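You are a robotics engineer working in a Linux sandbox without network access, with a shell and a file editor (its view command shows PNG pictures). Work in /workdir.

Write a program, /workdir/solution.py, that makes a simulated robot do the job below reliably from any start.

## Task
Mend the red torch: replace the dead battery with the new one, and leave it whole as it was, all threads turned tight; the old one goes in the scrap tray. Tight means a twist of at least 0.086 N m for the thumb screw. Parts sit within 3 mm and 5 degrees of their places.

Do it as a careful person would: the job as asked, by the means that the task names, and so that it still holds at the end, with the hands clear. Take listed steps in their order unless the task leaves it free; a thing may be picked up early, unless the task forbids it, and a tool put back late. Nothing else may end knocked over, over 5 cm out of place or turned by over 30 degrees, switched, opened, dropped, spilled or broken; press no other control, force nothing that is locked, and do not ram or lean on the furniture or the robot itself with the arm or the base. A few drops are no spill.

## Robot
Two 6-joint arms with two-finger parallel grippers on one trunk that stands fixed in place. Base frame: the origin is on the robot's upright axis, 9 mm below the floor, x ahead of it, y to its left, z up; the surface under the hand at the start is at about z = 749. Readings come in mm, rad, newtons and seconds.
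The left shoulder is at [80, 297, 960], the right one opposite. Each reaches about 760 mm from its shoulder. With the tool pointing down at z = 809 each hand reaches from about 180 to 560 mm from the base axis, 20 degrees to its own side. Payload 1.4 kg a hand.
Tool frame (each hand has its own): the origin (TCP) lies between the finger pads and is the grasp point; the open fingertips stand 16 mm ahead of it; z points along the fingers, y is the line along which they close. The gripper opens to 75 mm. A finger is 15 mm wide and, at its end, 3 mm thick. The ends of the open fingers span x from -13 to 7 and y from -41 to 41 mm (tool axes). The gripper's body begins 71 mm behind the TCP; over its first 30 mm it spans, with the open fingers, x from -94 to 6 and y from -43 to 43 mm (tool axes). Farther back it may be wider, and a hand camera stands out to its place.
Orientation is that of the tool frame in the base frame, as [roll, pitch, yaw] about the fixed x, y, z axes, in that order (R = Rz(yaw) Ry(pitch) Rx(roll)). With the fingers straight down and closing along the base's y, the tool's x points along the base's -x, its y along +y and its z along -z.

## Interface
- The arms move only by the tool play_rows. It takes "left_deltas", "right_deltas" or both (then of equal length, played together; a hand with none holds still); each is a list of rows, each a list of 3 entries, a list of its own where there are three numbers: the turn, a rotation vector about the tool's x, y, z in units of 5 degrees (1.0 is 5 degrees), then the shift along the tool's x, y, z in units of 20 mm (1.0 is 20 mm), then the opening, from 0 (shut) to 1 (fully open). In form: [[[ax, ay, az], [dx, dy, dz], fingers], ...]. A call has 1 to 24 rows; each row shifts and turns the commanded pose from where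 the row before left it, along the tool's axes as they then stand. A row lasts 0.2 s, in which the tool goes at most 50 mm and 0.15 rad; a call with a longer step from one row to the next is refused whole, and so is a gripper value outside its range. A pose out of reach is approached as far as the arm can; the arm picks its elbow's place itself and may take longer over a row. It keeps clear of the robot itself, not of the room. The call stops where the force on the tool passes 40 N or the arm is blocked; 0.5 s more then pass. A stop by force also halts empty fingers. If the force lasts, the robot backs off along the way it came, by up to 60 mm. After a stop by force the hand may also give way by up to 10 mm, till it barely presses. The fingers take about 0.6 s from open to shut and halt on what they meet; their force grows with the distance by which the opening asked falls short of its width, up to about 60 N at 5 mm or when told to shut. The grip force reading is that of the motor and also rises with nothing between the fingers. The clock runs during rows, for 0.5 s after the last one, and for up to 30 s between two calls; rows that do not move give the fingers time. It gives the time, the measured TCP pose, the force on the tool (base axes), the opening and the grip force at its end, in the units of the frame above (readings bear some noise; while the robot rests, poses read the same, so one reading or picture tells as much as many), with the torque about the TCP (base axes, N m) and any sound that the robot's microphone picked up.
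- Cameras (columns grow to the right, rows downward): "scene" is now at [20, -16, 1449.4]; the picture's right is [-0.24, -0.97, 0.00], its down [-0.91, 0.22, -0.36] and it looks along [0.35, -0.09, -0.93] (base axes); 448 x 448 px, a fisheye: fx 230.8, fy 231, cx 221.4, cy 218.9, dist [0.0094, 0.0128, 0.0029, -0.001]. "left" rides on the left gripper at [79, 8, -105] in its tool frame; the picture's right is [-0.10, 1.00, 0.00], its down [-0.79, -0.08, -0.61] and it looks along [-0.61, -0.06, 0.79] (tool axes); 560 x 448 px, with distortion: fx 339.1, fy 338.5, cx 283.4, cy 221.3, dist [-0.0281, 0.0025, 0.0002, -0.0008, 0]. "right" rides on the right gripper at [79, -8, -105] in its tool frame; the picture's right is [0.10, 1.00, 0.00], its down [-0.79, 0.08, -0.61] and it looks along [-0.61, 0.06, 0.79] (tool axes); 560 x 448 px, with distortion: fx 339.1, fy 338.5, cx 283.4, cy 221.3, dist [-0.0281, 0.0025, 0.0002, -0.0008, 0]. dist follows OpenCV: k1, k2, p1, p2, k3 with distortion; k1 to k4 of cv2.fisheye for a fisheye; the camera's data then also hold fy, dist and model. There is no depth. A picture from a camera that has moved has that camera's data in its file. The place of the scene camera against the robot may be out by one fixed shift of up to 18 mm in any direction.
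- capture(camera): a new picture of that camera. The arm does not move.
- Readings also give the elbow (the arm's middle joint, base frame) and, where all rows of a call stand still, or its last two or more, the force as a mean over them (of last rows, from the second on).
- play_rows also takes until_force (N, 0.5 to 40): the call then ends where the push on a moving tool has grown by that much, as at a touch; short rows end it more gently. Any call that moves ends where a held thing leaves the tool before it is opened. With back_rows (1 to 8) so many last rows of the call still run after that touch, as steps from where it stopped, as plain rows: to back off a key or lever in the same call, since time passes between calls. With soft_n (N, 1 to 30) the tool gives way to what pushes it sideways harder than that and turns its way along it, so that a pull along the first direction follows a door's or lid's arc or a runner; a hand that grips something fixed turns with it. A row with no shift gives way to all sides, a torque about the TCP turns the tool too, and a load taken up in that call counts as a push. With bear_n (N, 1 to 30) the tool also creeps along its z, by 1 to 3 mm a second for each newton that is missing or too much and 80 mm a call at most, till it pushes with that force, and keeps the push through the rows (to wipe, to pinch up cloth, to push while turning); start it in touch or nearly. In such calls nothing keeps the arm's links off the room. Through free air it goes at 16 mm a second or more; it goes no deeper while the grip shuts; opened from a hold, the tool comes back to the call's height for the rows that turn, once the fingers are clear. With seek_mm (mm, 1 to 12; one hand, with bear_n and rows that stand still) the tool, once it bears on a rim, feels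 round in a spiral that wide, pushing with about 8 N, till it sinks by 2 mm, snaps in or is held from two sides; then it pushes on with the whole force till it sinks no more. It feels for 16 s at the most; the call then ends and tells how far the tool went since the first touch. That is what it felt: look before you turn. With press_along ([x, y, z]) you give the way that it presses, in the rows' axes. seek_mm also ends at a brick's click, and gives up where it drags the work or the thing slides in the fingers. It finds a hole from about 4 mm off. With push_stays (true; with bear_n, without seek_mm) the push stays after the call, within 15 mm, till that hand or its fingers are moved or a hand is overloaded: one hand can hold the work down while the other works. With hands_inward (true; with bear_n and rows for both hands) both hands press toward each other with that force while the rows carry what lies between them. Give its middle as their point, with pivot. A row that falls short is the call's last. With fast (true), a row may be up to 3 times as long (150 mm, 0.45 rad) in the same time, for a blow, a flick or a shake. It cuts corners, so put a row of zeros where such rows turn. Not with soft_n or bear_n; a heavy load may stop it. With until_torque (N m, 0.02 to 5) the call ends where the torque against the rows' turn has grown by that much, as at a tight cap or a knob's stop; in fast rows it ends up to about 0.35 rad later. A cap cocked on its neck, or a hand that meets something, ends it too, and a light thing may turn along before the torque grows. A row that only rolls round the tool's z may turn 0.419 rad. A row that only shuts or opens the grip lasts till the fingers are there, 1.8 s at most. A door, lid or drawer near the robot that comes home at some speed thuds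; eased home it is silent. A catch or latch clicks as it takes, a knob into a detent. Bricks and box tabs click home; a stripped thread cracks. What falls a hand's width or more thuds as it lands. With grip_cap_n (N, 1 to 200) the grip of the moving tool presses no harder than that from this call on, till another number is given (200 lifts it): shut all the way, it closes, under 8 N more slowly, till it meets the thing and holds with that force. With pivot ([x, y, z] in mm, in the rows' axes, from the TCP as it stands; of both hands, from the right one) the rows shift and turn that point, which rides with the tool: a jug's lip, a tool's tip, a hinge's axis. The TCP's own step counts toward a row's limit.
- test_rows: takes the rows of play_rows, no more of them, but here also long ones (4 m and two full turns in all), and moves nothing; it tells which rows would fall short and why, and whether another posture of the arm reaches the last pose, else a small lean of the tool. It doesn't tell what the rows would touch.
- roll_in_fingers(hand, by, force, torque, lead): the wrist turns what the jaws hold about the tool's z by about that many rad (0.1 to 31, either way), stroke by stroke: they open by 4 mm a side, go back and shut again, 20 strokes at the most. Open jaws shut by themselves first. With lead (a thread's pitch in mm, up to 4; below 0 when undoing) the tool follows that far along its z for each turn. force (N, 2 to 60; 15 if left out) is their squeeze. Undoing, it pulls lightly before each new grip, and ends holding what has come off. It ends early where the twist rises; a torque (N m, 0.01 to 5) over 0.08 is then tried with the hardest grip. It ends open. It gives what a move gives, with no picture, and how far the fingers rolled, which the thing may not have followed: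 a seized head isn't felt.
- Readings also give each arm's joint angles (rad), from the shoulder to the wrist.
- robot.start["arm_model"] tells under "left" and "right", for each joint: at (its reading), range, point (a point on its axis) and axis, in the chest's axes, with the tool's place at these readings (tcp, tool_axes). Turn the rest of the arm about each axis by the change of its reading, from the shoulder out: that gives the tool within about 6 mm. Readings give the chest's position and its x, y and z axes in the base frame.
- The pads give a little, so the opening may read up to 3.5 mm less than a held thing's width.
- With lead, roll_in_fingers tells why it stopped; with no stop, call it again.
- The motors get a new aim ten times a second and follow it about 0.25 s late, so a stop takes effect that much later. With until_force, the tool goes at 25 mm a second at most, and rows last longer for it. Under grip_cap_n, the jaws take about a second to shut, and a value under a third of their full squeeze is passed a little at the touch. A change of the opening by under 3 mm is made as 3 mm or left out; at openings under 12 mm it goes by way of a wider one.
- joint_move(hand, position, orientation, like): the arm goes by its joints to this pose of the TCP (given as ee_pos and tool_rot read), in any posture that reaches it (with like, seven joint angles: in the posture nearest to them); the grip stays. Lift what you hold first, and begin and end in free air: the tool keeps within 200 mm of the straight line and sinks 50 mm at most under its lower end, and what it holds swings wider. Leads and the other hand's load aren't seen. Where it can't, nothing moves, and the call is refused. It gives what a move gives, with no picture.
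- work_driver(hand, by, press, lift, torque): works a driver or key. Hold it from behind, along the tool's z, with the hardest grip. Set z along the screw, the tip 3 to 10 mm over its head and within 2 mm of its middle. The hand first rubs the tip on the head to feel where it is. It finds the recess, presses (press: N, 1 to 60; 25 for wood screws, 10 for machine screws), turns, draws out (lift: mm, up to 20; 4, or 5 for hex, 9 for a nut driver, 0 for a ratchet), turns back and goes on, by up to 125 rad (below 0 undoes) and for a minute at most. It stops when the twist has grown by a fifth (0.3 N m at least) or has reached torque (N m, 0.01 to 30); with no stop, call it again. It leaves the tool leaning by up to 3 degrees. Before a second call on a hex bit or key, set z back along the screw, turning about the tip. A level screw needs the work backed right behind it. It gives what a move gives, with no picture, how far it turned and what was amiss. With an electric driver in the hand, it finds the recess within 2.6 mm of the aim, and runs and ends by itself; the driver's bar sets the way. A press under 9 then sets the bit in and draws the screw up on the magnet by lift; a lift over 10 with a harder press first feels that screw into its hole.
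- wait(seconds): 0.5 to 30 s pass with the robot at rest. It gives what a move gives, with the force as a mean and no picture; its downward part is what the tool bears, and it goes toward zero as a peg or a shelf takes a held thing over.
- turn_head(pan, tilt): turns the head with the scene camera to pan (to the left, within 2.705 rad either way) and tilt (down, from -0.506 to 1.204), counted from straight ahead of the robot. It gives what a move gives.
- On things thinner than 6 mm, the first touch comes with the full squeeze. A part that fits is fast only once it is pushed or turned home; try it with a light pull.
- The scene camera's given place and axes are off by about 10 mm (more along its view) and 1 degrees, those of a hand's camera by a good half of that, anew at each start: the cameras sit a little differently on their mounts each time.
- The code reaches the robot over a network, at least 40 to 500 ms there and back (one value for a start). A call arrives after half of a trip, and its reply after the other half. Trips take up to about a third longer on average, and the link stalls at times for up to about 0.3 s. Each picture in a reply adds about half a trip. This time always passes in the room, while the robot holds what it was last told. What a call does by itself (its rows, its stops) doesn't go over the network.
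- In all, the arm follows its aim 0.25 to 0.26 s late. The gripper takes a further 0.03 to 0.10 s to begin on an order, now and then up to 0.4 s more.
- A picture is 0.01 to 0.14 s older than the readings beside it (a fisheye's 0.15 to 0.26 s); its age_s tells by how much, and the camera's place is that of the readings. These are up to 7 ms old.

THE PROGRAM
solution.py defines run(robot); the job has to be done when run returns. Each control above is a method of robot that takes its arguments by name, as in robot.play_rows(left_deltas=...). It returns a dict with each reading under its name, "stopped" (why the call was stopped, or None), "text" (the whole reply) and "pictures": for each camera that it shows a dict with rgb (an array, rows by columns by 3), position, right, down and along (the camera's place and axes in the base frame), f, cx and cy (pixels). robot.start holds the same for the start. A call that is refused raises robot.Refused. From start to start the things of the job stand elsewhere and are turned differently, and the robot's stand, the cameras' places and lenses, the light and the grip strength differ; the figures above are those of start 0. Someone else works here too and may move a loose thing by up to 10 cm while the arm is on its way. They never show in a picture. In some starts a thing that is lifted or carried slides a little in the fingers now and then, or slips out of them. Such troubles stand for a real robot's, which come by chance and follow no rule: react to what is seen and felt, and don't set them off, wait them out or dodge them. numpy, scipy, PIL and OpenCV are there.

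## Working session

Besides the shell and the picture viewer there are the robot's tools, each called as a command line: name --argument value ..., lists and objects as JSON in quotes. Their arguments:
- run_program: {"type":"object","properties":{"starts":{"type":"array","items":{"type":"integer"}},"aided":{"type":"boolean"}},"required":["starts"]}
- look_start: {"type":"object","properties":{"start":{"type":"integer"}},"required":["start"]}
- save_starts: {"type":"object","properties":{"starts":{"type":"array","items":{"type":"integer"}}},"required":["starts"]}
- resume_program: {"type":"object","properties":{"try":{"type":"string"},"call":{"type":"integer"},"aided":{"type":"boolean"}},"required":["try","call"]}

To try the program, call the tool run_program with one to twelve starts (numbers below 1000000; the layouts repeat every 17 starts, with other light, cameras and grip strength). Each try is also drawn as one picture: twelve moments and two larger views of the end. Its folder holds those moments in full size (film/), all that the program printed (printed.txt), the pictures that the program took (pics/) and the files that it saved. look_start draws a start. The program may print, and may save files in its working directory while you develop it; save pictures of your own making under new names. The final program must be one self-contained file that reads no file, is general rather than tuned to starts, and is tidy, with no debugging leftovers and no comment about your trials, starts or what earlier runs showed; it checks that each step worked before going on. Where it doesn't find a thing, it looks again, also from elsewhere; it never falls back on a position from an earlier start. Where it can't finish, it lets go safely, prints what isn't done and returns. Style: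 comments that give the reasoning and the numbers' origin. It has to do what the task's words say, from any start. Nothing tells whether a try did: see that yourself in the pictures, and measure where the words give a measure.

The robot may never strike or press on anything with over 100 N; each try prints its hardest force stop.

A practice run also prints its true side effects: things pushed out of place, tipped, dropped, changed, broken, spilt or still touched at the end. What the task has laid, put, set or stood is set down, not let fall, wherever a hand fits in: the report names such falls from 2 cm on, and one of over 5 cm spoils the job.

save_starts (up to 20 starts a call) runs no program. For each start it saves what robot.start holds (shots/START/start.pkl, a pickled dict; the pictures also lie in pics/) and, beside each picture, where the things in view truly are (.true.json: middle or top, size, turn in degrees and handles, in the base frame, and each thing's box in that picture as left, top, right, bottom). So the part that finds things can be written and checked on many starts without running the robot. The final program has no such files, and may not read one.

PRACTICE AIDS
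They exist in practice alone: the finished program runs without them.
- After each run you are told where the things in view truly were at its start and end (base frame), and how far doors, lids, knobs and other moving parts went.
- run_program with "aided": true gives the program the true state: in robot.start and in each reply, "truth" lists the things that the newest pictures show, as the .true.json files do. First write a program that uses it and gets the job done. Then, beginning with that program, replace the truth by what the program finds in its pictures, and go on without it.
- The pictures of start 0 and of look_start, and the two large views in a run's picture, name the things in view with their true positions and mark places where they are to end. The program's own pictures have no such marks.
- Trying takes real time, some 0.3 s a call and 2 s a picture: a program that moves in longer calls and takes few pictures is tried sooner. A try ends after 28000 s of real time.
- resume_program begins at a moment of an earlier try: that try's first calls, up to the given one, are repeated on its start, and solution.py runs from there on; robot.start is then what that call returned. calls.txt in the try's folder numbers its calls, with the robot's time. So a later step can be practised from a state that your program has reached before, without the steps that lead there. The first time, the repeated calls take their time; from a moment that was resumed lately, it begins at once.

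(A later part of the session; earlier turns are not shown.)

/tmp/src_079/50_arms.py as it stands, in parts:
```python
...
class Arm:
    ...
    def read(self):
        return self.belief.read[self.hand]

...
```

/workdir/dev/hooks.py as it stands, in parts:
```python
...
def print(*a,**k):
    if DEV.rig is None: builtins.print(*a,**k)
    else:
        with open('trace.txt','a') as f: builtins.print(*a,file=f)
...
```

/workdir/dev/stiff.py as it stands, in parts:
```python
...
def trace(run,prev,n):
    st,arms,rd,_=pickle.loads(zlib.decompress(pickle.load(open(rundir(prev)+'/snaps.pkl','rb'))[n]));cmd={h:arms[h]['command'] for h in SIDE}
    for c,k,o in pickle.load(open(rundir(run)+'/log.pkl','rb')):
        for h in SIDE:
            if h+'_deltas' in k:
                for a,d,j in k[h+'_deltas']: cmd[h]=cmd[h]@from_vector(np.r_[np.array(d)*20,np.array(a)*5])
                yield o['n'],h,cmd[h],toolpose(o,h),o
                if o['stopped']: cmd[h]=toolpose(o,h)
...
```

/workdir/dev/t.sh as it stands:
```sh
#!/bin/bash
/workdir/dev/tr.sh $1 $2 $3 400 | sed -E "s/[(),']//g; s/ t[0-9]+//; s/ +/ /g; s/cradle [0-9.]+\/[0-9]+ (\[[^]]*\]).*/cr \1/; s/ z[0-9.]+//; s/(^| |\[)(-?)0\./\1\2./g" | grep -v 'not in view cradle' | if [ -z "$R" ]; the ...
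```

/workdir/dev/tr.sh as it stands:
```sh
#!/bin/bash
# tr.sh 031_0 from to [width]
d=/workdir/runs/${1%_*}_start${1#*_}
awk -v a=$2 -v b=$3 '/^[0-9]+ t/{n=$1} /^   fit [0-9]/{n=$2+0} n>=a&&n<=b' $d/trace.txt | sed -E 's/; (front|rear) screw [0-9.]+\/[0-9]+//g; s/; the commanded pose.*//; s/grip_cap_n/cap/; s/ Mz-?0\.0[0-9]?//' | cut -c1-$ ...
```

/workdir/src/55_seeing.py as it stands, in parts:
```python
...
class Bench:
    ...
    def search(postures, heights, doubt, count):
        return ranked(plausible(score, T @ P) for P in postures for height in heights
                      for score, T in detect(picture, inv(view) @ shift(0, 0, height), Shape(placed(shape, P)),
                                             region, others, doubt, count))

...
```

View /tmp/a.png

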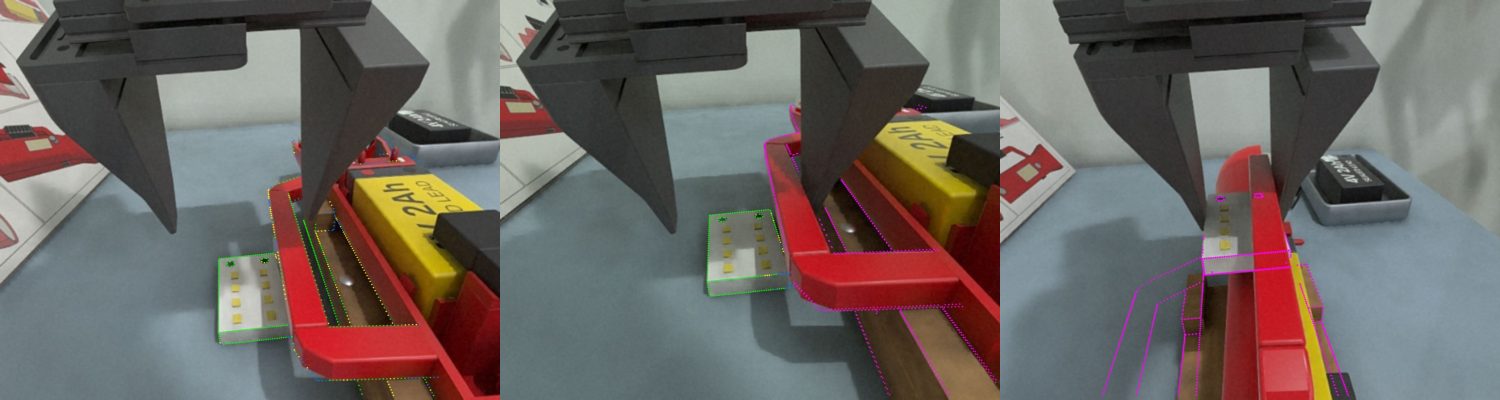

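```bash
cd /workdir && python3 - <<'E'
import re,glob
for f in sorted(glob.glob('runs/07[39]*/trace.txt')+glob.glob('runs/082*/trace.txt')):
    L=open(f,errors='ignore').read().split('\n');st=0;g='';out=[]
    for i,l in enumerate(L):
        m=re.search(r'SNAP \d+ (\d+) ',l)
        if m: st=int(m[1])
        m=re.search(r' o([\d.]+) g(\d+)',l)
        if m: g=m[2]
        m=re.search(r'fit (\d+\w) ([\d.]+) NO .*cradle',l);m2=re.search(r'fit (\d+\w) ([\d.]+) NO .*cradle [\d.]+/(\d+).*body [\d.]+/(\d+)',L[i-1])
        if m and m2 and m[1]==m2[1] and int(m2[3])+int(m2[4])>60: out.append(f'{m[1]}:s{st+1}:g{g}:{m[2]}')
    if out: print(f[5:17],' '.join(out))
E
sed -n '/^def spot/,$p' src/55_seeing.py; sed -n '/^def prism/,/^def post/p;/^def standing/,/^$/p' src/20_shapes.py src/55_seeing.py
```

```text
073_start303 184l:s4:g26:0.49 391l:s9:g36:0.32 439l:s9:g36:0.35 484l:s9:g37:0.33
073_start308 258l:s6:g54:0.52
073_start312 328l:s10:g0:0.48
073_start316 424l:s8:g52:0.40 429l:s8:g52:0.49
079_start404 263l:s6:g58:0.53
079_start411 164l:s4:g30:0.45
082_start522 353l:s10:g0:0.52 358l:s10:g29:0.30 363l:s10:g29:0.29 372l:s10:g28:0.29 384l:s10:g28:0.36 393l:s10:g28:0.32 402l:s10:g28:0.32 408l:s10:g27:0.28 410l:s10:g28:0.02 417l:s10:g29:0.06
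082_start523 492l:s11:g0:0.14
082_start529 11r:s1:g0:0.43
def spot(rig, picture, name, shape, around, fallen=False):
    """Searches a picture for a thing near the pose 'around'. One that has fallen may lie on any
    face or lean, on the bench, in the torch or on top of it."""
    belief = rig.belief
    view = belief.pose(picture.camera)
    others = belief.scene(view, [other for other in belief.shape if belief.rides_on(other, [name])])
    region = around[:2, 3:] + (160 if fallen else 250) * BOTH

    def plausible(score, T):
        """A thing rests on something, nothing sinks into the bench or a battery, and what lay flat
        seldom tips. Of two ways round that look alike, the one that it had is likelier."""
        gap = min(shape.gap(apply(inv(T) @ P, other.skin)) for other, P in others)
        height = apply(view @ T, shape.points)[:, 2].min()
        score *= ramp(min(gap, height), 60, 6) * ramp(min(gap if "battery" in name else 0, height), -35, -5)
        score *= 0.87 if lies_flat(around) and not lies_flat(view @ T) else 1
        return score + 0.03 * (inv(around) @ view @ T)[0, 0], T

    def search(postures, heights, doubt, count):
        return ranked(plausible(score, T @ P) for P in postures for height in heights
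                      for score, T in detect(picture, inv(view) @ shift(0, 0, height), Shape(placed(shape, P)),
                                             region, others, doubt, count))

    faces = [np.eye(4)] + [standing(shape, turn(*how)) for how in (("x", 90), ("y", 90), ("y", -90)) if fallen]
    score, seen = search(faces, [0], spread([4, 4, 2], [1, 1, 5]), 6)[0]
    dev_spot(name, [(score, view @ seen)])  #DEV
    face = max(faces, key=lambda P: P[2, :3] @ (view @ seen)[2, :3])
    foot = view @ seen @ inv(face)
    T, doubt = shift(*foot[:2, 3]) @ turn("z", yaw_of(foot)) @ face, LYING * [8, 8, 1, 1, 1, 4]
    if fallen and score < 0.85:
        leans = [(0, roll) for roll in range(-60, 91, 30)] + list(itertools.product((-20, 20), (0, 90)))
        postures = [standing(shape, turn("y", pitch) @ turn("x", roll)) for pitch, roll in leans]
        matches = search(postures, (0, 22, 44), spread([4, 4, 8], 7), 3)  # the bench, the bay's floor, the rim
        # A box at the wrong roll has much the same outline, so the best are tried at other rolls too.
        middle, seat = shift(*shape.skin.mean(0)), belief.pose("body", picture.camera) @ PARTS[name].seat
        guesses = [T @ middle @ turn("x", roll) @ inv(middle) for _, T in matches[:6] for roll in range(-60, 91, 30)]
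        guesses += [seat @ shift(x, 0, z) for x in (-8, 0, 8) for z in (0, 6, 14)]
        best = ranked(plausible(*try_pose(picture, shape, T, spread(5, 6), others)) for T in guesses)[0]
        dev_spot(name, [(best[0], view @ best[1])])  #DEV
        if best[0] > max(score + 0.05, 0.8):
            (score, seen), T, doubt = best, view @ best[1], spread(8, 5)
    twin = label_side(picture, seen) if shape is BATTERY and fallen else np.eye(4)
    # The more poses are tried, the better a wrong one fits, and a corner alone fits either way round.
    cut_off = not picture.shows(picture.project(apply(seen, shape.points))).all()
    if score < (0.78 if cut_off else 0.68 if fallen else 0.6) or twin is None:
        return False
    add(belief, name, shape, T @ twin, SEATED)
    belief.loosen(name, doubt, inv(face @ twin))
    explained = norm(rig.bench.grid - T[:3, 3]) < norm(shape.points).max() + 25
    rig.bench.votes[explained] = np.maximum(rig.bench.votes[explained], 0)
    return belief.fit(picture, [name], near=[seen @ twin]) > 0.5


def find(rig, name, shape, around, fallen=False):
    """Looks for a thing with both hands, first at 'around' from several sides, then all over the bench."""
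    here = around[:3, 3] * [1, 1, 0]
    elsewhere = [np.array([x, y, 0.0]) for x in (-220, 0, 200) for y in (-130, 110)]
    elsewhere.sort(key=lambda point: norm(point - here))
    for point, swing in [(here, swing) for swing in (0, 35, -35)] + [(point, 0) for point in elsewhere]:
        for arm in sorted(rig.arms, key=lambda a: norm(a.shoulder - point)):
            T = arm.view(point, 280 if fallen else 320, swing=swing)
            if not arm.held and arm.room(T) > 0:
                go(arm, T, FULL_OPENING)
                if spot(rig, see(arm, fallen), name, shape, shift(*(point - here)) @ around, fallen):
                    return
    raise Trouble(f"the {name} is nowhere in sight")
def prism(outline, zs, *style):
    return Solid([(x, y, z) for z in zs for x, y in outline], *style)


class Shape:
    def __init__(self, solids):
        self.solids = solids
        self.points = np.vstack([s.points for s in solids])
        planes, edges, self.first = [], [], []
        point_count = 0
        for k, solid in enumerate(solids):
            hull = ConvexHull(solid.points)
            # The hull comes in triangles; those in one plane make one face.
            equations = hull.equations * [1, 1, 1, 0.01]
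            same = norm(equations[:, None] - equations[None]) < 1e-4
            kept, face = np.unique(same.argmax(1), return_inverse=True)
            face = face + len(planes)
            self.first.append(len(planes))
            planes.extend(hull.equations[kept])
            for a, (corners, neighbours) in enumerate(zip(hull.simplices, hull.neighbors)):
                for c, b in enumerate(neighbours):
                    if face[a] < face[b]:
                        edges.append((*(np.delete(corners, c) + point_count), face[a], face[b], k))
            point_count += len(solid.points)
        self.planes, self.edges = np.array(planes), np.array(edges)
        self.first.append(len(planes))
        self.colour, self.outline, self.creases = (
            np.array([getattr(s, key) for s in solids]) for key in ("colour", "outline", "creases"))
        self.middle = np.array([(s.points.min(0) + s.points.max(0)) / 2 for s in solids])
        self.radius = np.array([norm(s.points - m).max() for s, m in zip(solids, self.middle)])
        # Points about 10 mm apart on its edges, for keeping it clear of other things.
        ends = self.points[self.edges[:, :2]]
        skin = np.vstack([np.linspace(a, b, int(norm(a - b) / 10) + 2) for a, b in ends])
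        self.skin = skin[np.unique(np.floor(skin / 7), axis=0, return_index=True)[1]]

    def gap(self, points):
        """The distance to the nearest of the points: 40 at most, less near corners, below 0 inside."""
        outside = np.maximum(self.points.min(0) - points, points - self.points.max(0)).max(1)
        heights = points[outside < 40] @ self.planes[:, :3].T + self.planes[:, 3]
        return np.maximum.reduceat(heights, self.first[:-1], axis=1).min(initial=40)

    def cast(self, origin, rays):
        """Distance, colour and face normal where each unit ray first meets the shape."""
        distance = np.full(len(rays), np.inf)
        colour = np.full(len(rays), ANY)
        normal = np.zeros((len(rays), 3))
        to_middle = self.middle - origin
        near = norm(to_middle) ** 2 - (rays @ to_middle.T) ** 2 < self.radius ** 2
        for k in np.flatnonzero(near.any(0)):
            which = np.flatnonzero(near[:, k])
            planes = self.planes[self.first[k]:self.first[k + 1]]
            slope = rays[which] @ planes[:, :3].T + 1e-12
            t = -(planes[:, :3] @ origin + planes[:, 3]) / slope
            entries = np.where(slope < 0, t, -np.inf)
            enter, leave = entries.max(1), np.where(slope > 0, t, np.inf).min(1)
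            hit = (enter < leave) & (enter > 0) & (enter < distance[which])
            distance[which[hit]], colour[which[hit]] = enter[hit], self.colour[k]
            normal[which[hit]] = planes[entries[hit].argmax(1), :3]
        return distance, colour, normal


def cast(scene, rays):
    """Shape.cast for a list of (shape, its pose in the camera frame)."""
    distance = np.full(len(rays), np.inf)
    colour = np.full(len(rays), ANY)
    normal = np.zeros((len(rays), 3))
    for shape, T in scene:
        d, c, n = shape.cast(inv(T)[:3, 3], rays @ T[:3, :3])
        nearer = d < distance
        distance[nearer], colour[nearer], normal[nearer] = d[nearer], c[nearer], n[nearer] @ T[:3, :3].T
    return distance, colour, normal
# ---------------------------------------------------------------------------------------------
# Finding the things and keeping track of them
# ---------------------------------------------------------------------------------------------

LYING = spread([1, 1, 0.3], [0.3, 0.3, 1])  # how well a thing just set down on the bench is known
SEATED = spread(0.05, 0.05)


class Bench:
    """Which points round the cradle have been seen to be bare bench, and where leaflets stand on it."""

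    def __init__(self):
        self.grid = np.stack(np.meshgrid(np.arange(-440, 301, 10.0), np.arange(-300, 401, 10.0), [0.0]), -1)[:, :, 0]
        self.votes = np.zeros(self.grid.shape[:2])
        self.leaflets = []
        self.kept = []  # outlines that are kept free for setting the batteries down on their way

    def note(self, belief, picture):
        view = belief.pose(picture.camera)
        X = apply(inv(view), self.grid)
        pixels = picture.project(X)
        seen = picture.shows(pixels) & (X[..., 2] > 20)
        seen[seen] = np.isinf(cast(belief.scene(view), unit(X[seen]))[0])
        # Most of what lies near the cradle is bench. Shadows change its brightness but not its hue.
        near = seen & (norm(self.grid) < 220)
        if near.sum() > 100:
            colour = np.log(picture.sample(pixels) + 5)
            colour -= np.median(colour[near], axis=0)
            alike = (np.ptp(colour, axis=-1) < 0.14) & (np.abs(colour.mean(-1)) < 0.7)
            self.votes += seen * np.where(alike, 1, -1)

    def cells(self, points):
        cell = np.clip(np.rint((points - self.grid[0, 0])[..., :2] / 10) + 1, 0, np.array(self.votes.shape[::-1]) + 1)
        return cell[..., 1].astype(int), cell[..., 0].astype(int)

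    def rule_out(self, T):
        """Keeps a place from being chosen again."""
        self.votes[norm((self.grid - T[:3, 3])[..., :2]) < 25] = 0

    def find_leaflets(self):
        """A leaflet shows as a long straight edge behind the torch, with bare bench before it and
        beside its corners. The bench has room for two."""
        poses = np.array([shift(x, y) @ turn("z", yaw) for x in range(-620, 261, 10) for y in range(90, 330, 6)
                          for yaw in range(-24, 25, 3)])
        marks = np.array(list(itertools.product(range(-245, 246, 10), range(-25, 46, 10), [0])))
        signs = np.where((np.abs(marks[:, 0]) < 210) & (marks[:, 1] > 0), -1, 1)
        votes = np.pad(np.clip(self.votes, -2, 2) / 2, 1)
        scores = np.concatenate([votes[self.cells(apply(some, marks))] @ signs for some in np.array_split(poses, 50)])
        self.leaflets = []
        while scores.max() > 60 and len(self.leaflets) < 2:  # a corner alone scores about 80, a whole edge 300
            self.leaflets.append(poses[scores.argmax()])
            scores[np.abs(poses - self.leaflets[-1])[:, 0, 3] < 420] = 0

    def from_leaflets(self, points):
        """A lower bound on each point's distance from the nearest leaflet."""
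        gaps = np.full(points.shape[:-1], np.inf)
        for T in self.leaflets:
            gaps = np.minimum(gaps, (apply(inv(T), points) @ LEAFLET.planes[:, :3].T + LEAFLET.planes[:, 3]).max(-1))
        return gaps

    def clearance(self, points, taken):
        """The distance from each point to the nearest that is taken or isn't known to be bare."""
        bare = np.pad(np.uint8(self.votes > 0), 1)
        bare[self.cells(taken)] = 0
        return 10 * cv2.distanceTransform(bare, cv2.DIST_L2, 5)[self.cells(points)]

    def headroom(self, points):
        """How high to pass over each point: higher where something lies that has no model."""
        return np.where(np.pad(self.votes, 1)[self.cells(points)] < -1, 42, 18)


def add(belief, name, shape, T, sigma, parent="cradle"):
    belief.put(name, T, sigma, parent)
    belief.shape[name] = shape


def see(arm, knocked=False):
    """Takes a picture and fits the torch and what is fixed to the bench to it."""
    belief, picture = arm.belief, arm.look()
    if knocked:
        guesses = [belief.pose("body")] + [shift(x, 0, SPLIT) for x in range(0, 90, 14)]
        belief.refit(picture, "body", guesses, spread([5, 2, 1], [2, 1, 2]))
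    names = ["cradle", "block", "body"]
    names += [name for name in ("cover", "clip", *SCREWS) if belief.rides_on(name, ["body"])]
    if belief.fit(picture, names) < 0.45:
        # In a posture unlike those seen so far the arm may be further off than the filter expects.
        before = belief.cov.copy()
        belief.loosen(arm.hand, spread(6, 1))
        if belief.fit(picture, names, 0.55) < 0.55:
            belief.cov = before
    return picture


def jolted(belief):
    """The torch lies loose in its cradle: a touch can slide it along, or roll it a little."""
    x, doubt = belief.pose("body")[0, 3], spread([2, 1, 0.1], [0.8, 0.1, 0.6])
    if x < 20:  # its tail is between the cradle's cheeks
        belief.put("body", shift(x, 0, SPLIT), doubt, "cradle")
    else:
        belief.loosen("body", doubt)


def rest_pose(arm):
    """The arm drawn in and swung away from the other one, as far as the wall allows."""
    yaws = yaw_of(arm.base) + SIDE[arm.hand] * np.arange(25, -31, -5)
    poses = np.array([shift(*arm.shoulder[:2], 240) @ turn("z", yaw) @ shift(275) @ pointing(0, 15) for yaw in yaws])
    return poses[np.minimum(arm.room(poses), 8).argmax()]


def rest(arm):
    if norm((arm.pose - rest_pose(arm))[:3, 3]) > 40:
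        arm.travel(rest_pose(arm), None if arm.held else FULL_OPENING)


def go(arm, T, jaws=None):
    """Travels with the other arm out of the way."""
    rest(arm.rig.other(arm))
    arm.travel(T, jaws)


def add_torch(belief):
    add(belief, "body", BODY, shift(0, 0, SPLIT), spread([1, 1, 0.1], [0.5, 0.1, 0.5]))
    for name in ("cover", "lamp", "keeper", "dead battery"):
        add(belief, name, PARTS[name].shape, PARTS[name].seat, SEATED, "body")
    add(belief, "clip", CLIP, CLIP_SEAT, spread(0.3, 0.3), "cover")
    for name, T in SCREWS.items():
        add(belief, name, SCREW, T, spread(0.2, 0.1), "cover")
    # The block for the screws belongs to the same fixture as the cradle. The pictures have to bear this out.
    add(belief, "block", BLOCK, shift(-209.5, 95, 0), spread([2, 2, 0.2], [0.1, 0.1, 1]))


def find_torch(rig):
    """Finds the torch in the hand cameras, turning the hands to either side if need be."""
    belief = rig.belief
    pictures = [arm.look() for arm in rig.arms]
    for arm, picture in zip(rig.arms, pictures):
        # The fingers in a picture tell how the camera sits on its mount.
        belief.fit(picture, [arm.hand], shapes=[gripper(arm.hand, arm.opening, True)])

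    def views():
        yield from pictures[::-1]
        for swing, arm in itertools.product((35, -70, 35), rig.arms):
            arm.move(arm.pose @ turn("z", swing))
            yield arm.look()

    for picture in views():
        view = belief.pose(picture.camera)
        plane = inv(view) @ shift(0, 0, 740)  # the bench is within about 10 mm of that height
        score, seen = ranked(detect(picture, plane, WHOLE_TORCH, ((200, 750), (-450, 500)), belief.scene(view),
                                    spread([6, 6, 10], [2, 2, 3]), 3))[0]
        if score > 0.68:  # by chance, up to half of a model's edges find some edge in a picture
            T = view @ seen
            add(belief, "cradle", CRADLE, shift(*T[:3, 3]) @ turn("z", yaw_of(T)), spread(40, [0.05, 0.05, 10]), None)
            if belief.fit(picture, ["cradle"], shapes=[WHOLE_TORCH], near=[seen]) > 0.6:
                return add_torch(belief)
            del belief.shape["cradle"]
            belief.put("cradle", np.eye(4), spread(0, 0))
    raise Trouble("the torch is nowhere in sight")


def survey(rig):
    """Looks at the torch from several sides with each hand, which calibrates the arms."""
    belief = rig.belief
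    for arm in rig.arms:
        rig.bench.note(belief, see(arm))
    for arm in rig.arms[::-1]:
        for point, distance, swing in (((-60, -90, 0), 360, -40), ((-90, -60, 0), 340, 35), ((-20, 0, 50), 210, 0)):
            go(arm, arm.view(np.array(point), distance, swing=swing))
            rig.bench.note(belief, see(arm))
        if belief.sigma("body", arm.hand)[:3].max() > 1.5:
            raise Trouble(f"the {arm.hand} camera can't make out the torch")
        rig.bench.find_leaflets()


def standing(shape, T):
def standing(shape, T):
    """The turn T, shifted so that the shape is centred on the origin and touches z = 0."""
    """The turn T, shifted so that the shape is centred on the origin and touches z = 0."""
    X = np.vstack([solid.points for solid in placed(shape, T) if solid.outline])
    X = np.vstack([solid.points for solid in placed(shape, T) if solid.outline])
    return shift(*-(X.min(0) + np.ptp(X, axis=0) * [0.5, 0.5, 0])) @ T
    return shift(*-(X.min(0) + np.ptp(X, axis=0) * [0.5, 0.5, 0])) @ T



def label_side(picture, seen):
    """The new battery has the same outline upside down. Returns the turn, none or a half, that
    puts its red terminal where the picture has it, or None if its faces are seen edge on."""
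    def evidence(twin):
        T = seen @ twin
        terminal = apply(T, TERMINAL)
        facing = ramp(-unit(terminal) @ T[:3, 2], 0.1, 0.4)
        column, row = np.clip(picture.project(terminal), 4, picture.size - 5).round().astype(int)
        return facing * (min(picture.fits[RED, row - 2:row + 3, column - 2:column + 3].max(), 0.6) - 0.3)

    worse, better = sorted((np.eye(4), shift(0, 0, 28.5) @ turn("x", 180)), key=evidence)
    return better if evidence(better) - evidence(worse) > 0.15 else None


def spot(rig, picture, name, shape, around, fallen=False):
    """Searches a picture for a thing near the pose 'around'. One that has fallen may lie on any
    face or lean, on the bench, in the torch or on top of it."""
    belief = rig.belief
    view = belief.pose(picture.camera)
    others = belief.scene(view, [other for other in belief.shape if belief.rides_on(other, [name])])
    region = around[:2, 3:] + (160 if fallen else 250) * BOTH

    def plausible(score, T):
        """A thing rests on something, nothing sinks into the bench or a battery, and what lay flat
        seldom tips. Of two ways round that look alike, the one that it had is likelier."""
        gap = min(shape.gap(apply(inv(T) @ P, other.skin)) for other, P in others)
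        height = apply(view @ T, shape.points)[:, 2].min()
        score *= ramp(min(gap, height), 60, 6) * ramp(min(gap if "battery" in name else 0, height), -35, -5)
        score *= 0.87 if lies_flat(around) and not lies_flat(view @ T) else 1
        return score + 0.03 * (inv(around) @ view @ T)[0, 0], T

    def search(postures, heights, doubt, count):
        return ranked(plausible(score, T @ P) for P in postures for height in heights
                      for score, T in detect(picture, inv(view) @ shift(0, 0, height), Shape(placed(shape, P)),
                                             region, others, doubt, count))

    faces = [np.eye(4)] + [standing(shape, turn(*how)) for how in (("x", 90), ("y", 90), ("y", -90)) if fallen]
    score, seen = search(faces, [0], spread([4, 4, 2], [1, 1, 5]), 6)[0]
    dev_spot(name, [(score, view @ seen)])  #DEV
    face = max(faces, key=lambda P: P[2, :3] @ (view @ seen)[2, :3])
    foot = view @ seen @ inv(face)
    T, doubt = shift(*foot[:2, 3]) @ turn("z", yaw_of(foot)) @ face, LYING * [8, 8, 1, 1, 1, 4]
    if fallen and score < 0.85:
        leans = [(0, roll) for roll in range(-60, 91, 30)] + list(itertools.product((-20, 20), (0, 90)))
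        postures = [standing(shape, turn("y", pitch) @ turn("x", roll)) for pitch, roll in leans]
        matches = search(postures, (0, 22, 44), spread([4, 4, 8], 7), 3)  # the bench, the bay's floor, the rim
        # A box at the wrong roll has much the same outline, so the best are tried at other rolls too.
        middle, seat = shift(*shape.skin.mean(0)), belief.pose("body", picture.camera) @ PARTS[name].seat
        guesses = [T @ middle @ turn("x", roll) @ inv(middle) for _, T in matches[:6] for roll in range(-60, 91, 30)]
        guesses += [seat @ shift(x, 0, z) for x in (-8, 0, 8) for z in (0, 6, 14)]
        best = ranked(plausible(*try_pose(picture, shape, T, spread(5, 6), others)) for T in guesses)[0]
        dev_spot(name, [(best[0], view @ best[1])])  #DEV
        if best[0] > max(score + 0.05, 0.8):
            (score, seen), T, doubt = best, view @ best[1], spread(8, 5)
    twin = label_side(picture, seen) if shape is BATTERY and fallen else np.eye(4)
    # The more poses are tried, the better a wrong one fits, and a corner alone fits either way round.
    cut_off = not picture.shows(picture.project(apply(seen, shape.points))).all()
    if score < (0.78 if cut_off else 0.68 if fallen else 0.6) or twin is None:
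        return False
    add(belief, name, shape, T @ twin, SEATED)
    belief.loosen(name, doubt, inv(face @ twin))
    explained = norm(rig.bench.grid - T[:3, 3]) < norm(shape.points).max() + 25
    rig.bench.votes[explained] = np.maximum(rig.bench.votes[explained], 0)
    return belief.fit(picture, [name], near=[seen @ twin]) > 0.5


def find(rig, name, shape, around, fallen=False):
    """Looks for a thing with both hands, first at 'around' from several sides, then all over the bench."""
    here = around[:3, 3] * [1, 1, 0]
    elsewhere = [np.array([x, y, 0.0]) for x in (-220, 0, 200) for y in (-130, 110)]
    elsewhere.sort(key=lambda point: norm(point - here))
    for point, swing in [(here, swing) for swing in (0, 35, -35)] + [(point, 0) for point in elsewhere]:
        for arm in sorted(rig.arms, key=lambda a: norm(a.shoulder - point)):
            T = arm.view(point, 280 if fallen else 320, swing=swing)
            if not arm.held and arm.room(T) > 0:
                go(arm, T, FULL_OPENING)
                if spot(rig, see(arm, fallen), name, shape, shift(*(point - here)) @ around, fallen):
                    return
    raise Trouble(f"the {name} is nowhere in sight")
```

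```bash
cd /workdir && dev/t.sh 082_523 484 530 130 | grep -av " cr \["; dev/t.sh 082_524 343 351 130
```

```text
484 L2 cap=30 tip[-181.3 -66.7 6.7] push[.2 .1 -.5] o55.8 g30 
485 L2 tip[-180.0 -67.3 33.5] push[.0 .2 -1.1] o55.8 g30 
486 L24 tip[7.2 -.2 102.9] push[-.0 -.0 -.4] o23.0 g0 {stopped: stopped in row 24 left hand: the held thing left the tool
Trying to put the cover back: the left arm stopped in row 24 left hand: the held thing left the tool
 > at play < drive < follow < travel < go < enter < bring_in < lay_in
== SNAP 486 trouble 886 s
487 L2 tip[7.7 -.1 104.0] push[-.0 .1 .8] o31.6 g0 
488 L2 tip[5.9 -.6 153.4] push[-.1 -.3 .2] o31.6 g0 
489 Ljoint_move tip[6.0 -.1 153.2] push[-.1 -.2 .2] o31.6 g0 
490 Rjoint_move tip[196.6 -465.1 228.8] push[.3 .4 -1.5] o74.9 g0 
491 L8 tip[-39.2 -4.0 132.8] push[-.3 -.2 .4] o74.9 g0 
 fit 492l .15 NO body .30/86 [-7.7 .5 -.2 -.2 .3 -.4]
 spot cover .63 [23 -13 40 6 l91]
 spot cover .92 [6 -9 55 5 l18]
 fit 492l .97 cover .97/300 [-.1 .0 -.0 .1 -.0 .0]
 true case cover 5.5 -2.1 78.0 yaw 6 tilt 19 40 115
 true torch body 5.6 14.2 37.0 yaw 0 tilt 0 1 72
 > plan cover left 0 20 0 0 0 48 -60 -170 0
493 L4 tip[7.6 -15.3 133.3] push[-.1 .0 .4] o67.1 g0 
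 fit 494l 1.00 cover 1.00/265 [-.8 -.4 .5 .0 .0 -.2]
495 L2 tip[9.0 -16.0 108.2] push[-.0 -.0 -.3] o67.1 g0 
 fit 496l 1.00 cover 1.00/301 [.2 -.3 -.3 -.0 -.0 .0]
497 L5 tip[10.5 -14.7 70.4] push[2.4 -1.0 -5.1] o66.7 g0 
498 L2 tip[10.6 -15.0 70.4] push[2.1 -.8 -4.9] o66.7 g0 
499 L2 tip[10.7 -16.1 69.9] push[2.2 -.7 -4.8] o66.7 g0 
500 L2 tip[10.6 -15.2 69.7] push[2.1 -.6 -4.8] o66.7 g0 
501 L2 cap=30 tip[17.4 -12.3 67.7] push[-.5 -.1 -1.5] o42.9 g28 
502 L2 tip[17.8 -19.6 71.3] push[.1 1.0 -2.7] o66.7 g0 
Trying to put the cover back: the jaws didnt get hold of the cover.
 > at take_hold < fetch < set_right < recover
== SNAP 502 trouble 984 s
503 L2 tip[18.4 -21.5 72.9] push[-.5 1.4 -2.9] o74.1 g0 
504 L2 tip[15.2 -21.7 97.5] push[-3.8 1.9 7.9] o74.5 g0 
505 Ljoint_move tip[16.0 -22.4 98.7] push[-2.6 1.3 4.9] o74.5 g0 
506 Rjoint_move tip[196.6 -465.1 228.8] push[-.2 -.0 .9] o74.9 g0 
507 L1 tip[18.5 -22.8 101.9] push[-1.9 .8 4.0] o74.5 g0 
508 L5 tip[-35.7 -13.0 125.4] push[-.1 -.1 2.7] o74.5 g0 
 fit 509l .67 body .67/158 [3.5 -.1 -.5 .1 .8 .5]
 spot cover .43 [27 -17 36 4 l91]
 spot cover .92 [11 -13 47 3 l37]
 fit 509l .98 cover .98/292 [.0 .0 -.0 -.1 -.0 .0]
 true case cover 11.3 -13.0 71.0 yaw 3 tilt 38 21 122
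 true torch body 7.8 14.8 37.0 yaw 0 tilt 0 1 72
 > plan cover right 0 20 0 0 0 14 -146 -76 135
510 L15 tip[-360.1 164.8 222.9] push[.2 -.5 1.3] o74.5 g0 
511 R20 tip[11.7 -13.7 124.6] push[.2 -.2 .4] o66.7 g0 
 fit 512r .93 cover .93/256 [-.9 .3 1.3 .3 .1 -.0]
513 R2 tip[13.3 -16.6 96.8] push[.1 -.2 .5] o66.7 g0 
 fit 514r .92 cover .92/280 [.5 .0 -.0 -.0 -.0 -.2]
515 R1 tip[14.5 -18.3 97.4] push[.1 -.1 .3] o66.7 g0 
516 R5 tip[13.6 -17.2 59.7] push[.4 .9 -3.3] o66.7 g0 
517 R2 tip[14.9 -17.2 59.4] push[.3 .7 -3.3] o66.7 g0 
518 R1 tip[12.6 -16.8 59.6] push[.3 .6 -3.3] o66.7 g0 
519 R2 tip[15.1 -17.1 59.3] push[.2 .7 -3.2] o66.7 g0 
520 R2 cap=30 tip[14.9 -17.7 63.9] push[.3 1.2 -3.6] o47.2 g21 
521 R2 tip[15.1 -15.8 52.0] push[-.1 -.5 .3] o66.7 g0 
Trying to put the cover back: the jaws didnt get hold of the cover.
 > at take_hold < fetch < set_right < recover
== SNAP 521 trouble 1089 s
522 Ljoint_move tip[-359.7 164.7 222.7] push[.2 -.3 .9] o74.5 g0 
523 R2 tip[15.2 -17.7 51.8] push[-.1 .1 .0] o74.9 g0 
524 R2 tip[16.4 -18.8 85.5] push[-.2 -.7 4.4] o74.9 g0 
525 Rjoint_move tip[15.4 -18.7 85.9] push[-.1 -.4 2.7] o74.9 g0 
526 R2 tip[17.0 -20.0 104.4] push[-.6 -.7 3.1] o74.9 g0 
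527 R20 tip[198.0 -465.2 223.0] push[-.4 .2 1.2] o74.9 g0 
528 L16 tip[-31.5 -17.8 129.8] push[-.3 .3 1.2] o74.5 g0 
 fit 529l .92 body .92/138 [-5.7 .6 .2 .6 .2 .1]
 spot cover .42 [25 -17 37 4 l91]
 spot cover .92 [11 -13 48 3 l37]
 fit 529l .98 cover .98/282 [-.0 .0 .0 .1 -.0 -.0]
 true case cover 11.3 -13.0 71.0 yaw 3 tilt 38 21 122
 true torch body 7.8 14.8 37.0 yaw 0 tilt 0 1 72
 > plan cover right 0 20 0 0 0 15 -146 -76 135
530 L16 tip[-358.5 161.6 223.5] push[.3 -.5 1.0] o74.5 g0 
343 L1 tip[15.2 .7 59.2] push[.2 .0 -1.2] o33.5 g31 
 > down 3.96
344 L2 tip[15.3 .6 58.9] push[.9 .1 -3.1] o33.5 g31 
 > down 3.64
345 L24 tip[11.0 -1.8 57.3] push[-.0 .0 -.6] o33.5 g31 
346 L1 tip[11.5 -.7 56.7] push[.8 .2 -2.4] o33.5 g32 
 > rubbed 1.56
347 L3 tip[11.1 -.5 55.8] push[.6 .3 -4.0] o33.5 g31 
348 L1 tip[11.6 -.8 56.6] push[-.0 .2 -.4] o33.5 g31 
349 L2 tip[9.4 -1.2 54.1] push[-.5 .0 1.0] o47.4 g0 
350 L2 tip[9.5 -.9 98.0] push[-.1 -.0 .6] o47.4 g0 
 fit 351l .97 cr [-.0 .3 .0 -.0 .0 .1]
 fit 351l .98 lamp .98/159 [-5.2 -1.2 -2.0 .6 -.9 .9]
 > off seat lamp True -7.6 -2.7 -.5 -.0 -.3 1.1
Trying to put the side lamp back: the lamp isnt on its seat.
 > at lay_in
== SNAP 351 trouble 718 s
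```

```bash
cd /workdir && ls && wc -l src/* && cat src/60*.py
```

```text
dev
old
pics
runs
shots
solution.py
src
start0
   119 src/10_geometry.py
    67 src/15_kinematics.py
   107 src/20_shapes.py
   157 src/25_models.py
   301 src/30_pictures.py
   196 src/40_belief.py
   309 src/50_arms.py
   259 src/55_seeing.py
   157 src/60_planning.py
   228 src/70_handling.py
   171 src/80_screws.py
   146 src/85_opening.py
   141 src/87_closing.py
   100 src/88_recovery.py
    71 src/90_job.py
  2529 total
# ---------------------------------------------------------------------------------------------
# Planning which hand takes a part how, and where it puts it
# ---------------------------------------------------------------------------------------------

RELEASE = 14  # the jaws open by this much to let go: 7 mm a side clear the arm's sway on the way up


class Move(NamedTuple):
    arm: Arm
    reach: np.ndarray  # the tool in the part's frame before the jaws shut
    grasp: np.ndarray  # and once they have turned the part square to them
    goal: np.ndarray
    part: Part  # as it lies
    jaws: float  # their opening while they reach for it


# The ways to hold a battery, as turns that bring the jaws' line to y: across its width, across a
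# diagonal (33 degrees from that), across its thickness, and that also when it stands on end.
# With each goes the roll that takes it past its next tipping point on the way to lying flat.
HOLDS = ([(np.eye(4), 0), (turn("x", 180), -66)]
         + [(turn("x", s * roll), -s * tip) for roll, tip in ((33, 10), (90, 48), (147, 34)) for s in BOTH]
         + [(turn("y", s * 90) @ turn("x", 90), -60) for s in BOTH])


def as_it_lies(name, T):
    """A part the way it offers itself to the jaws at the pose T, its own frame in that one's, and
    the roll with which to set it down."""
    part, (hold, tip) = PARTS[name], max(HOLDS, key=lambda way: way[0][2, :3] @ T[2, :3])
    if not tip:
        return part, hold, tip
    posture = standing(part.shape, hold)
    _, y, z = apply(posture, part.shape.solids[0].points).T
    posture = shift(0, -(y.min() + y.max()) / 2) @ posture
    shape = Shape([solid for solid in placed(part.shape, posture) if solid.outline])
    widest = min(z[y > y.max() - 1].max(), z[y < y.min() + 1].max())
    return part._replace(shape=shape, width=np.ptp(y), grip=(0, widest - 7), offsets=(0,)), posture, tip


def grasp_pose(part, yaw, pitch, offset=0, skew=0, roll=0):
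    x, z = part.grip
    z = max(z, 1.5 + 5.8 * np.sin(abs(pitch) * DEG))  # a leaning fingertip has one corner lower
    # A leaning pad trails behind its tip, so the tip goes that much further.
    ahead = min(part.shape.points[:, 2].max() - z, 20) / 2 * np.tan(pitch * DEG) - offset
    return (shift(x, 0, z) @ turn("z", yaw) @ shift(ahead) @ turn("x", roll) @ pointing(skew, pitch)
            @ shift(0, 0, -TIP))


def free_places(rig, name, kept):
    """Poses on the bare bench where a part has room all round, the best in each 6 cm square and
    30 degrees, and what each costs. 'kept' are outlines that had better stay free."""
    belief = rig.belief
    x, y, yaw = (a.ravel() for a in np.meshgrid(range(-380, 260, 20), range(-270, 180, 20), range(0, 360, 15)))
    poses = np.array([turn("z", a) for a in yaw])
    poses[:, 0, 3], poses[:, 1, 3] = x, y
    skin = belief.skin(name, name)
    skin = skin[np.unique(np.floor(skin[:, :2] / 12), axis=0, return_index=True)[1]]
    outlines = apply(poses, skin)
    taken = [apply(inv(T), shape.skin) for shape, T in Space(rig, [name]).things]
    room, spare = (rig.bench.clearance(outlines, np.vstack(taken + more)).min(1) for more in ([], kept))
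    cost = norm(np.c_[x, y] - PARTS[name].parking) / 200 + np.abs(wrap(yaw)) / 360
    cost += ramp(room, 40, 18) + 3 * (spare < 25)
    # No hand gets close to a leaflet or within 20 cm of the trunk, so a place well away from both is better.
    from_trunk = [norm(np.c_[x, y] - arm.shoulder[:2]) for arm in rig.arms]
    from_trunk.append((belief.value["cradle"] @ poses)[:, 0, 3])
    cost += 2 * ramp(rig.bench.from_leaflets(outlines).min(1), 110, 20) + 2 * ramp(np.min(from_trunk, axis=0), 330, 230)
    order = np.argsort(cost)
    order = order[room[order] > 18]
    best = order[np.unique(np.c_[x // 60, y // 60, yaw // 30][order], axis=0, return_index=True)[1]]
    return poses[best], cost[best]


def plan(rig, name, goals=None, care=1, without=(), snug=False):
    """The cheapest chain of moves that takes a part to one of the goals, or with none given to a
    free place. Where one grasp can't serve both ends, the part is set down on the way and taken
    anew. 'care' weighs how much an upright, central grasp matters at the goal. 'without' names
    things that will be out of the way. With 'snug' the fingertips may brush the part's neighbours."""
    belief = rig.belief
    here, seated = belief.pose(name), belief.rides_on(name, ["body"])
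    free, free_cost = free_places(rig, name, rig.bench.kept if goals is None else [])
    part, posture, tip = as_it_lies(name, here)
    if tip and goals is not None:
        raise Trouble(f"the {name} has tipped over")
    # Narrow jaws come down on the torch's rim, where wide ones might shut on its walls.
    here, jaws = here @ inv(posture), round(part.width + 10) if snug or seated else wide_open(part)
    places = free @ standing(part.shape, turn("x", tip)) if tip else free
    places = places if goals is None else np.concatenate([places, goals])

    # Columns are grasps. Rows are places, the first of them being the ways to reach for the part.
    styles = list(itertools.product((0, 180), (*range(0, 57, 4), -10, -20), part.offsets[:1 if seated else None]))
    best = 0
    if seated and "battery" in name:  # a hand that leans back leaves the bulkhead to the other one
        styles, best = [(0, pitch, 0) for pitch in range(12, 57, 4)], 24
    askew = [(0, 0)] if seated else list(itertools.product(range(-30, 31, 10), (0, -10, 10)))
    reaches = np.array([[grasp_pose(part, *style, *way) for style in styles] for way in askew])
    grasps = reaches[askew.index((0, 0))]
    tools = np.concatenate([here @ reaches, places[:, None] @ grasps])
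    row = np.arange(len(tools))
    at_start, given = row < len(askew), row >= len(askew) + len(free)
    at_goal = ~at_start if goals is None else given
    awkward = np.array([max((pitch - best) / 50, (best - pitch) / 20) + offset / 30 for _, pitch, offset in styles])
    extra = np.r_[np.abs(askew) @ [1 / 7, 1 / 4], free_cost, np.zeros(given.sum())]
    cost = 0.5 + extra[:, None] + np.select([given, at_start & seated], [care, 8], 1)[:, None] * awkward
    room = np.hstack([arm.room(tools) for arm in rig.arms])
    # The limits are known to about a centimetre. An arm that has met one keeps further from them.
    wary = np.repeat([1 + min(arm.shortfalls, 3) for arm in rig.arms], len(styles))
    cost = np.where(room > -4, np.tile(cost, 2) + 2 * wary ** 2 * ramp(room, 6 + 6 * wary, -4), np.inf)
    # At the torch the left hand comes from behind, where neither reflector nor handle hides its work.
    cost[given & (care > 1) | at_start & seated, len(styles):] += 6

    space = Space(rig, [name, *without])

    @functools.lru_cache(maxsize=None)
    def clear(row, column):
        """Whether the hand has room. The fingers need 4 mm, the gripper's body with its longer lever 12."""
        arm = rig.arms[column // len(styles)]
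        T = tools[row, column % len(styles)]
        points = hand_points(arm.hand, jaws if at_start[row] else round(part.width + (0 if tip else RELEASE)))
        X, above_tips = apply(T, points), points[:, 2] < 0
        nested = given[row] or at_start[row] and (seated or snug)
        return (X[above_tips, 2].min() > 6
                and arm.apart(T, rest_pose(rig.other(arm))) > norm(part.shape.points).max() - 10
                and space.gap(X[above_tips | (not nested)]) > (-2 if snug and at_start[row] else 4)
                and space.gap(X[points[:, 2] < -70]) > (4 if snug else 12) and X[:, 0].max() < WALL_X + 10 * snug
                and (not at_start[row] or part.shape.gap(apply(inv(here), X)) > 2))

    # Room is slow to test, so it is tested only along the cheapest chain, till one passes.
    while True:
        to_go = np.where(at_goal, 0, np.inf)
        for _ in range(4):
            arriving = cost + np.where(at_start, np.inf, to_go)[:, None]
            leaving = cost + arriving.min(0)
            to_go = np.where(at_goal, 0, leaving.min(1))
        first = to_go[at_start].argmin()
        if np.isinf(to_go[first]):
            if not snug:
                return plan(rig, name, goals, care, without, True)
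            raise Trouble(f"no hand can take the {name} from where it is to where it has to go")
        chain = []
        while not at_goal[first]:
            column = leaving[first].argmin()
            chain.append((first, column, arriving[:, column].argmin()))
            first = chain[-1][2]
        blocked = [(row, column) for a, column, b in chain for row in (a, b) if not clear(row, column)]
        if not blocked:
            break
        cost[tuple(zip(*blocked))] = np.inf
    dev_say("plan", name, *[(rig.arms[c // len(styles)].hand, styles[c % len(styles)], askew[a] if at_start[a] else '', round(room[a, c]), ff(to_vector(places[b - len(askew)])[[0, 1, 5]], 0)) for a, c, b in chain])  #DEV
    moves = []
    for a, column, b in chain:
        hand, style = divmod(column, len(styles))
        reach, grasp = inv(posture) @ [reaches[a, style] if at_start[a] else grasps[style], grasps[style]]
        moves.append(Move(rig.arms[hand], reach, grasp, places[b - len(askew)] @ posture, part, jaws))
    return moves


def wide_open(part):
    return min(round(1.4 * part.width + 16), FULL_OPENING)
```

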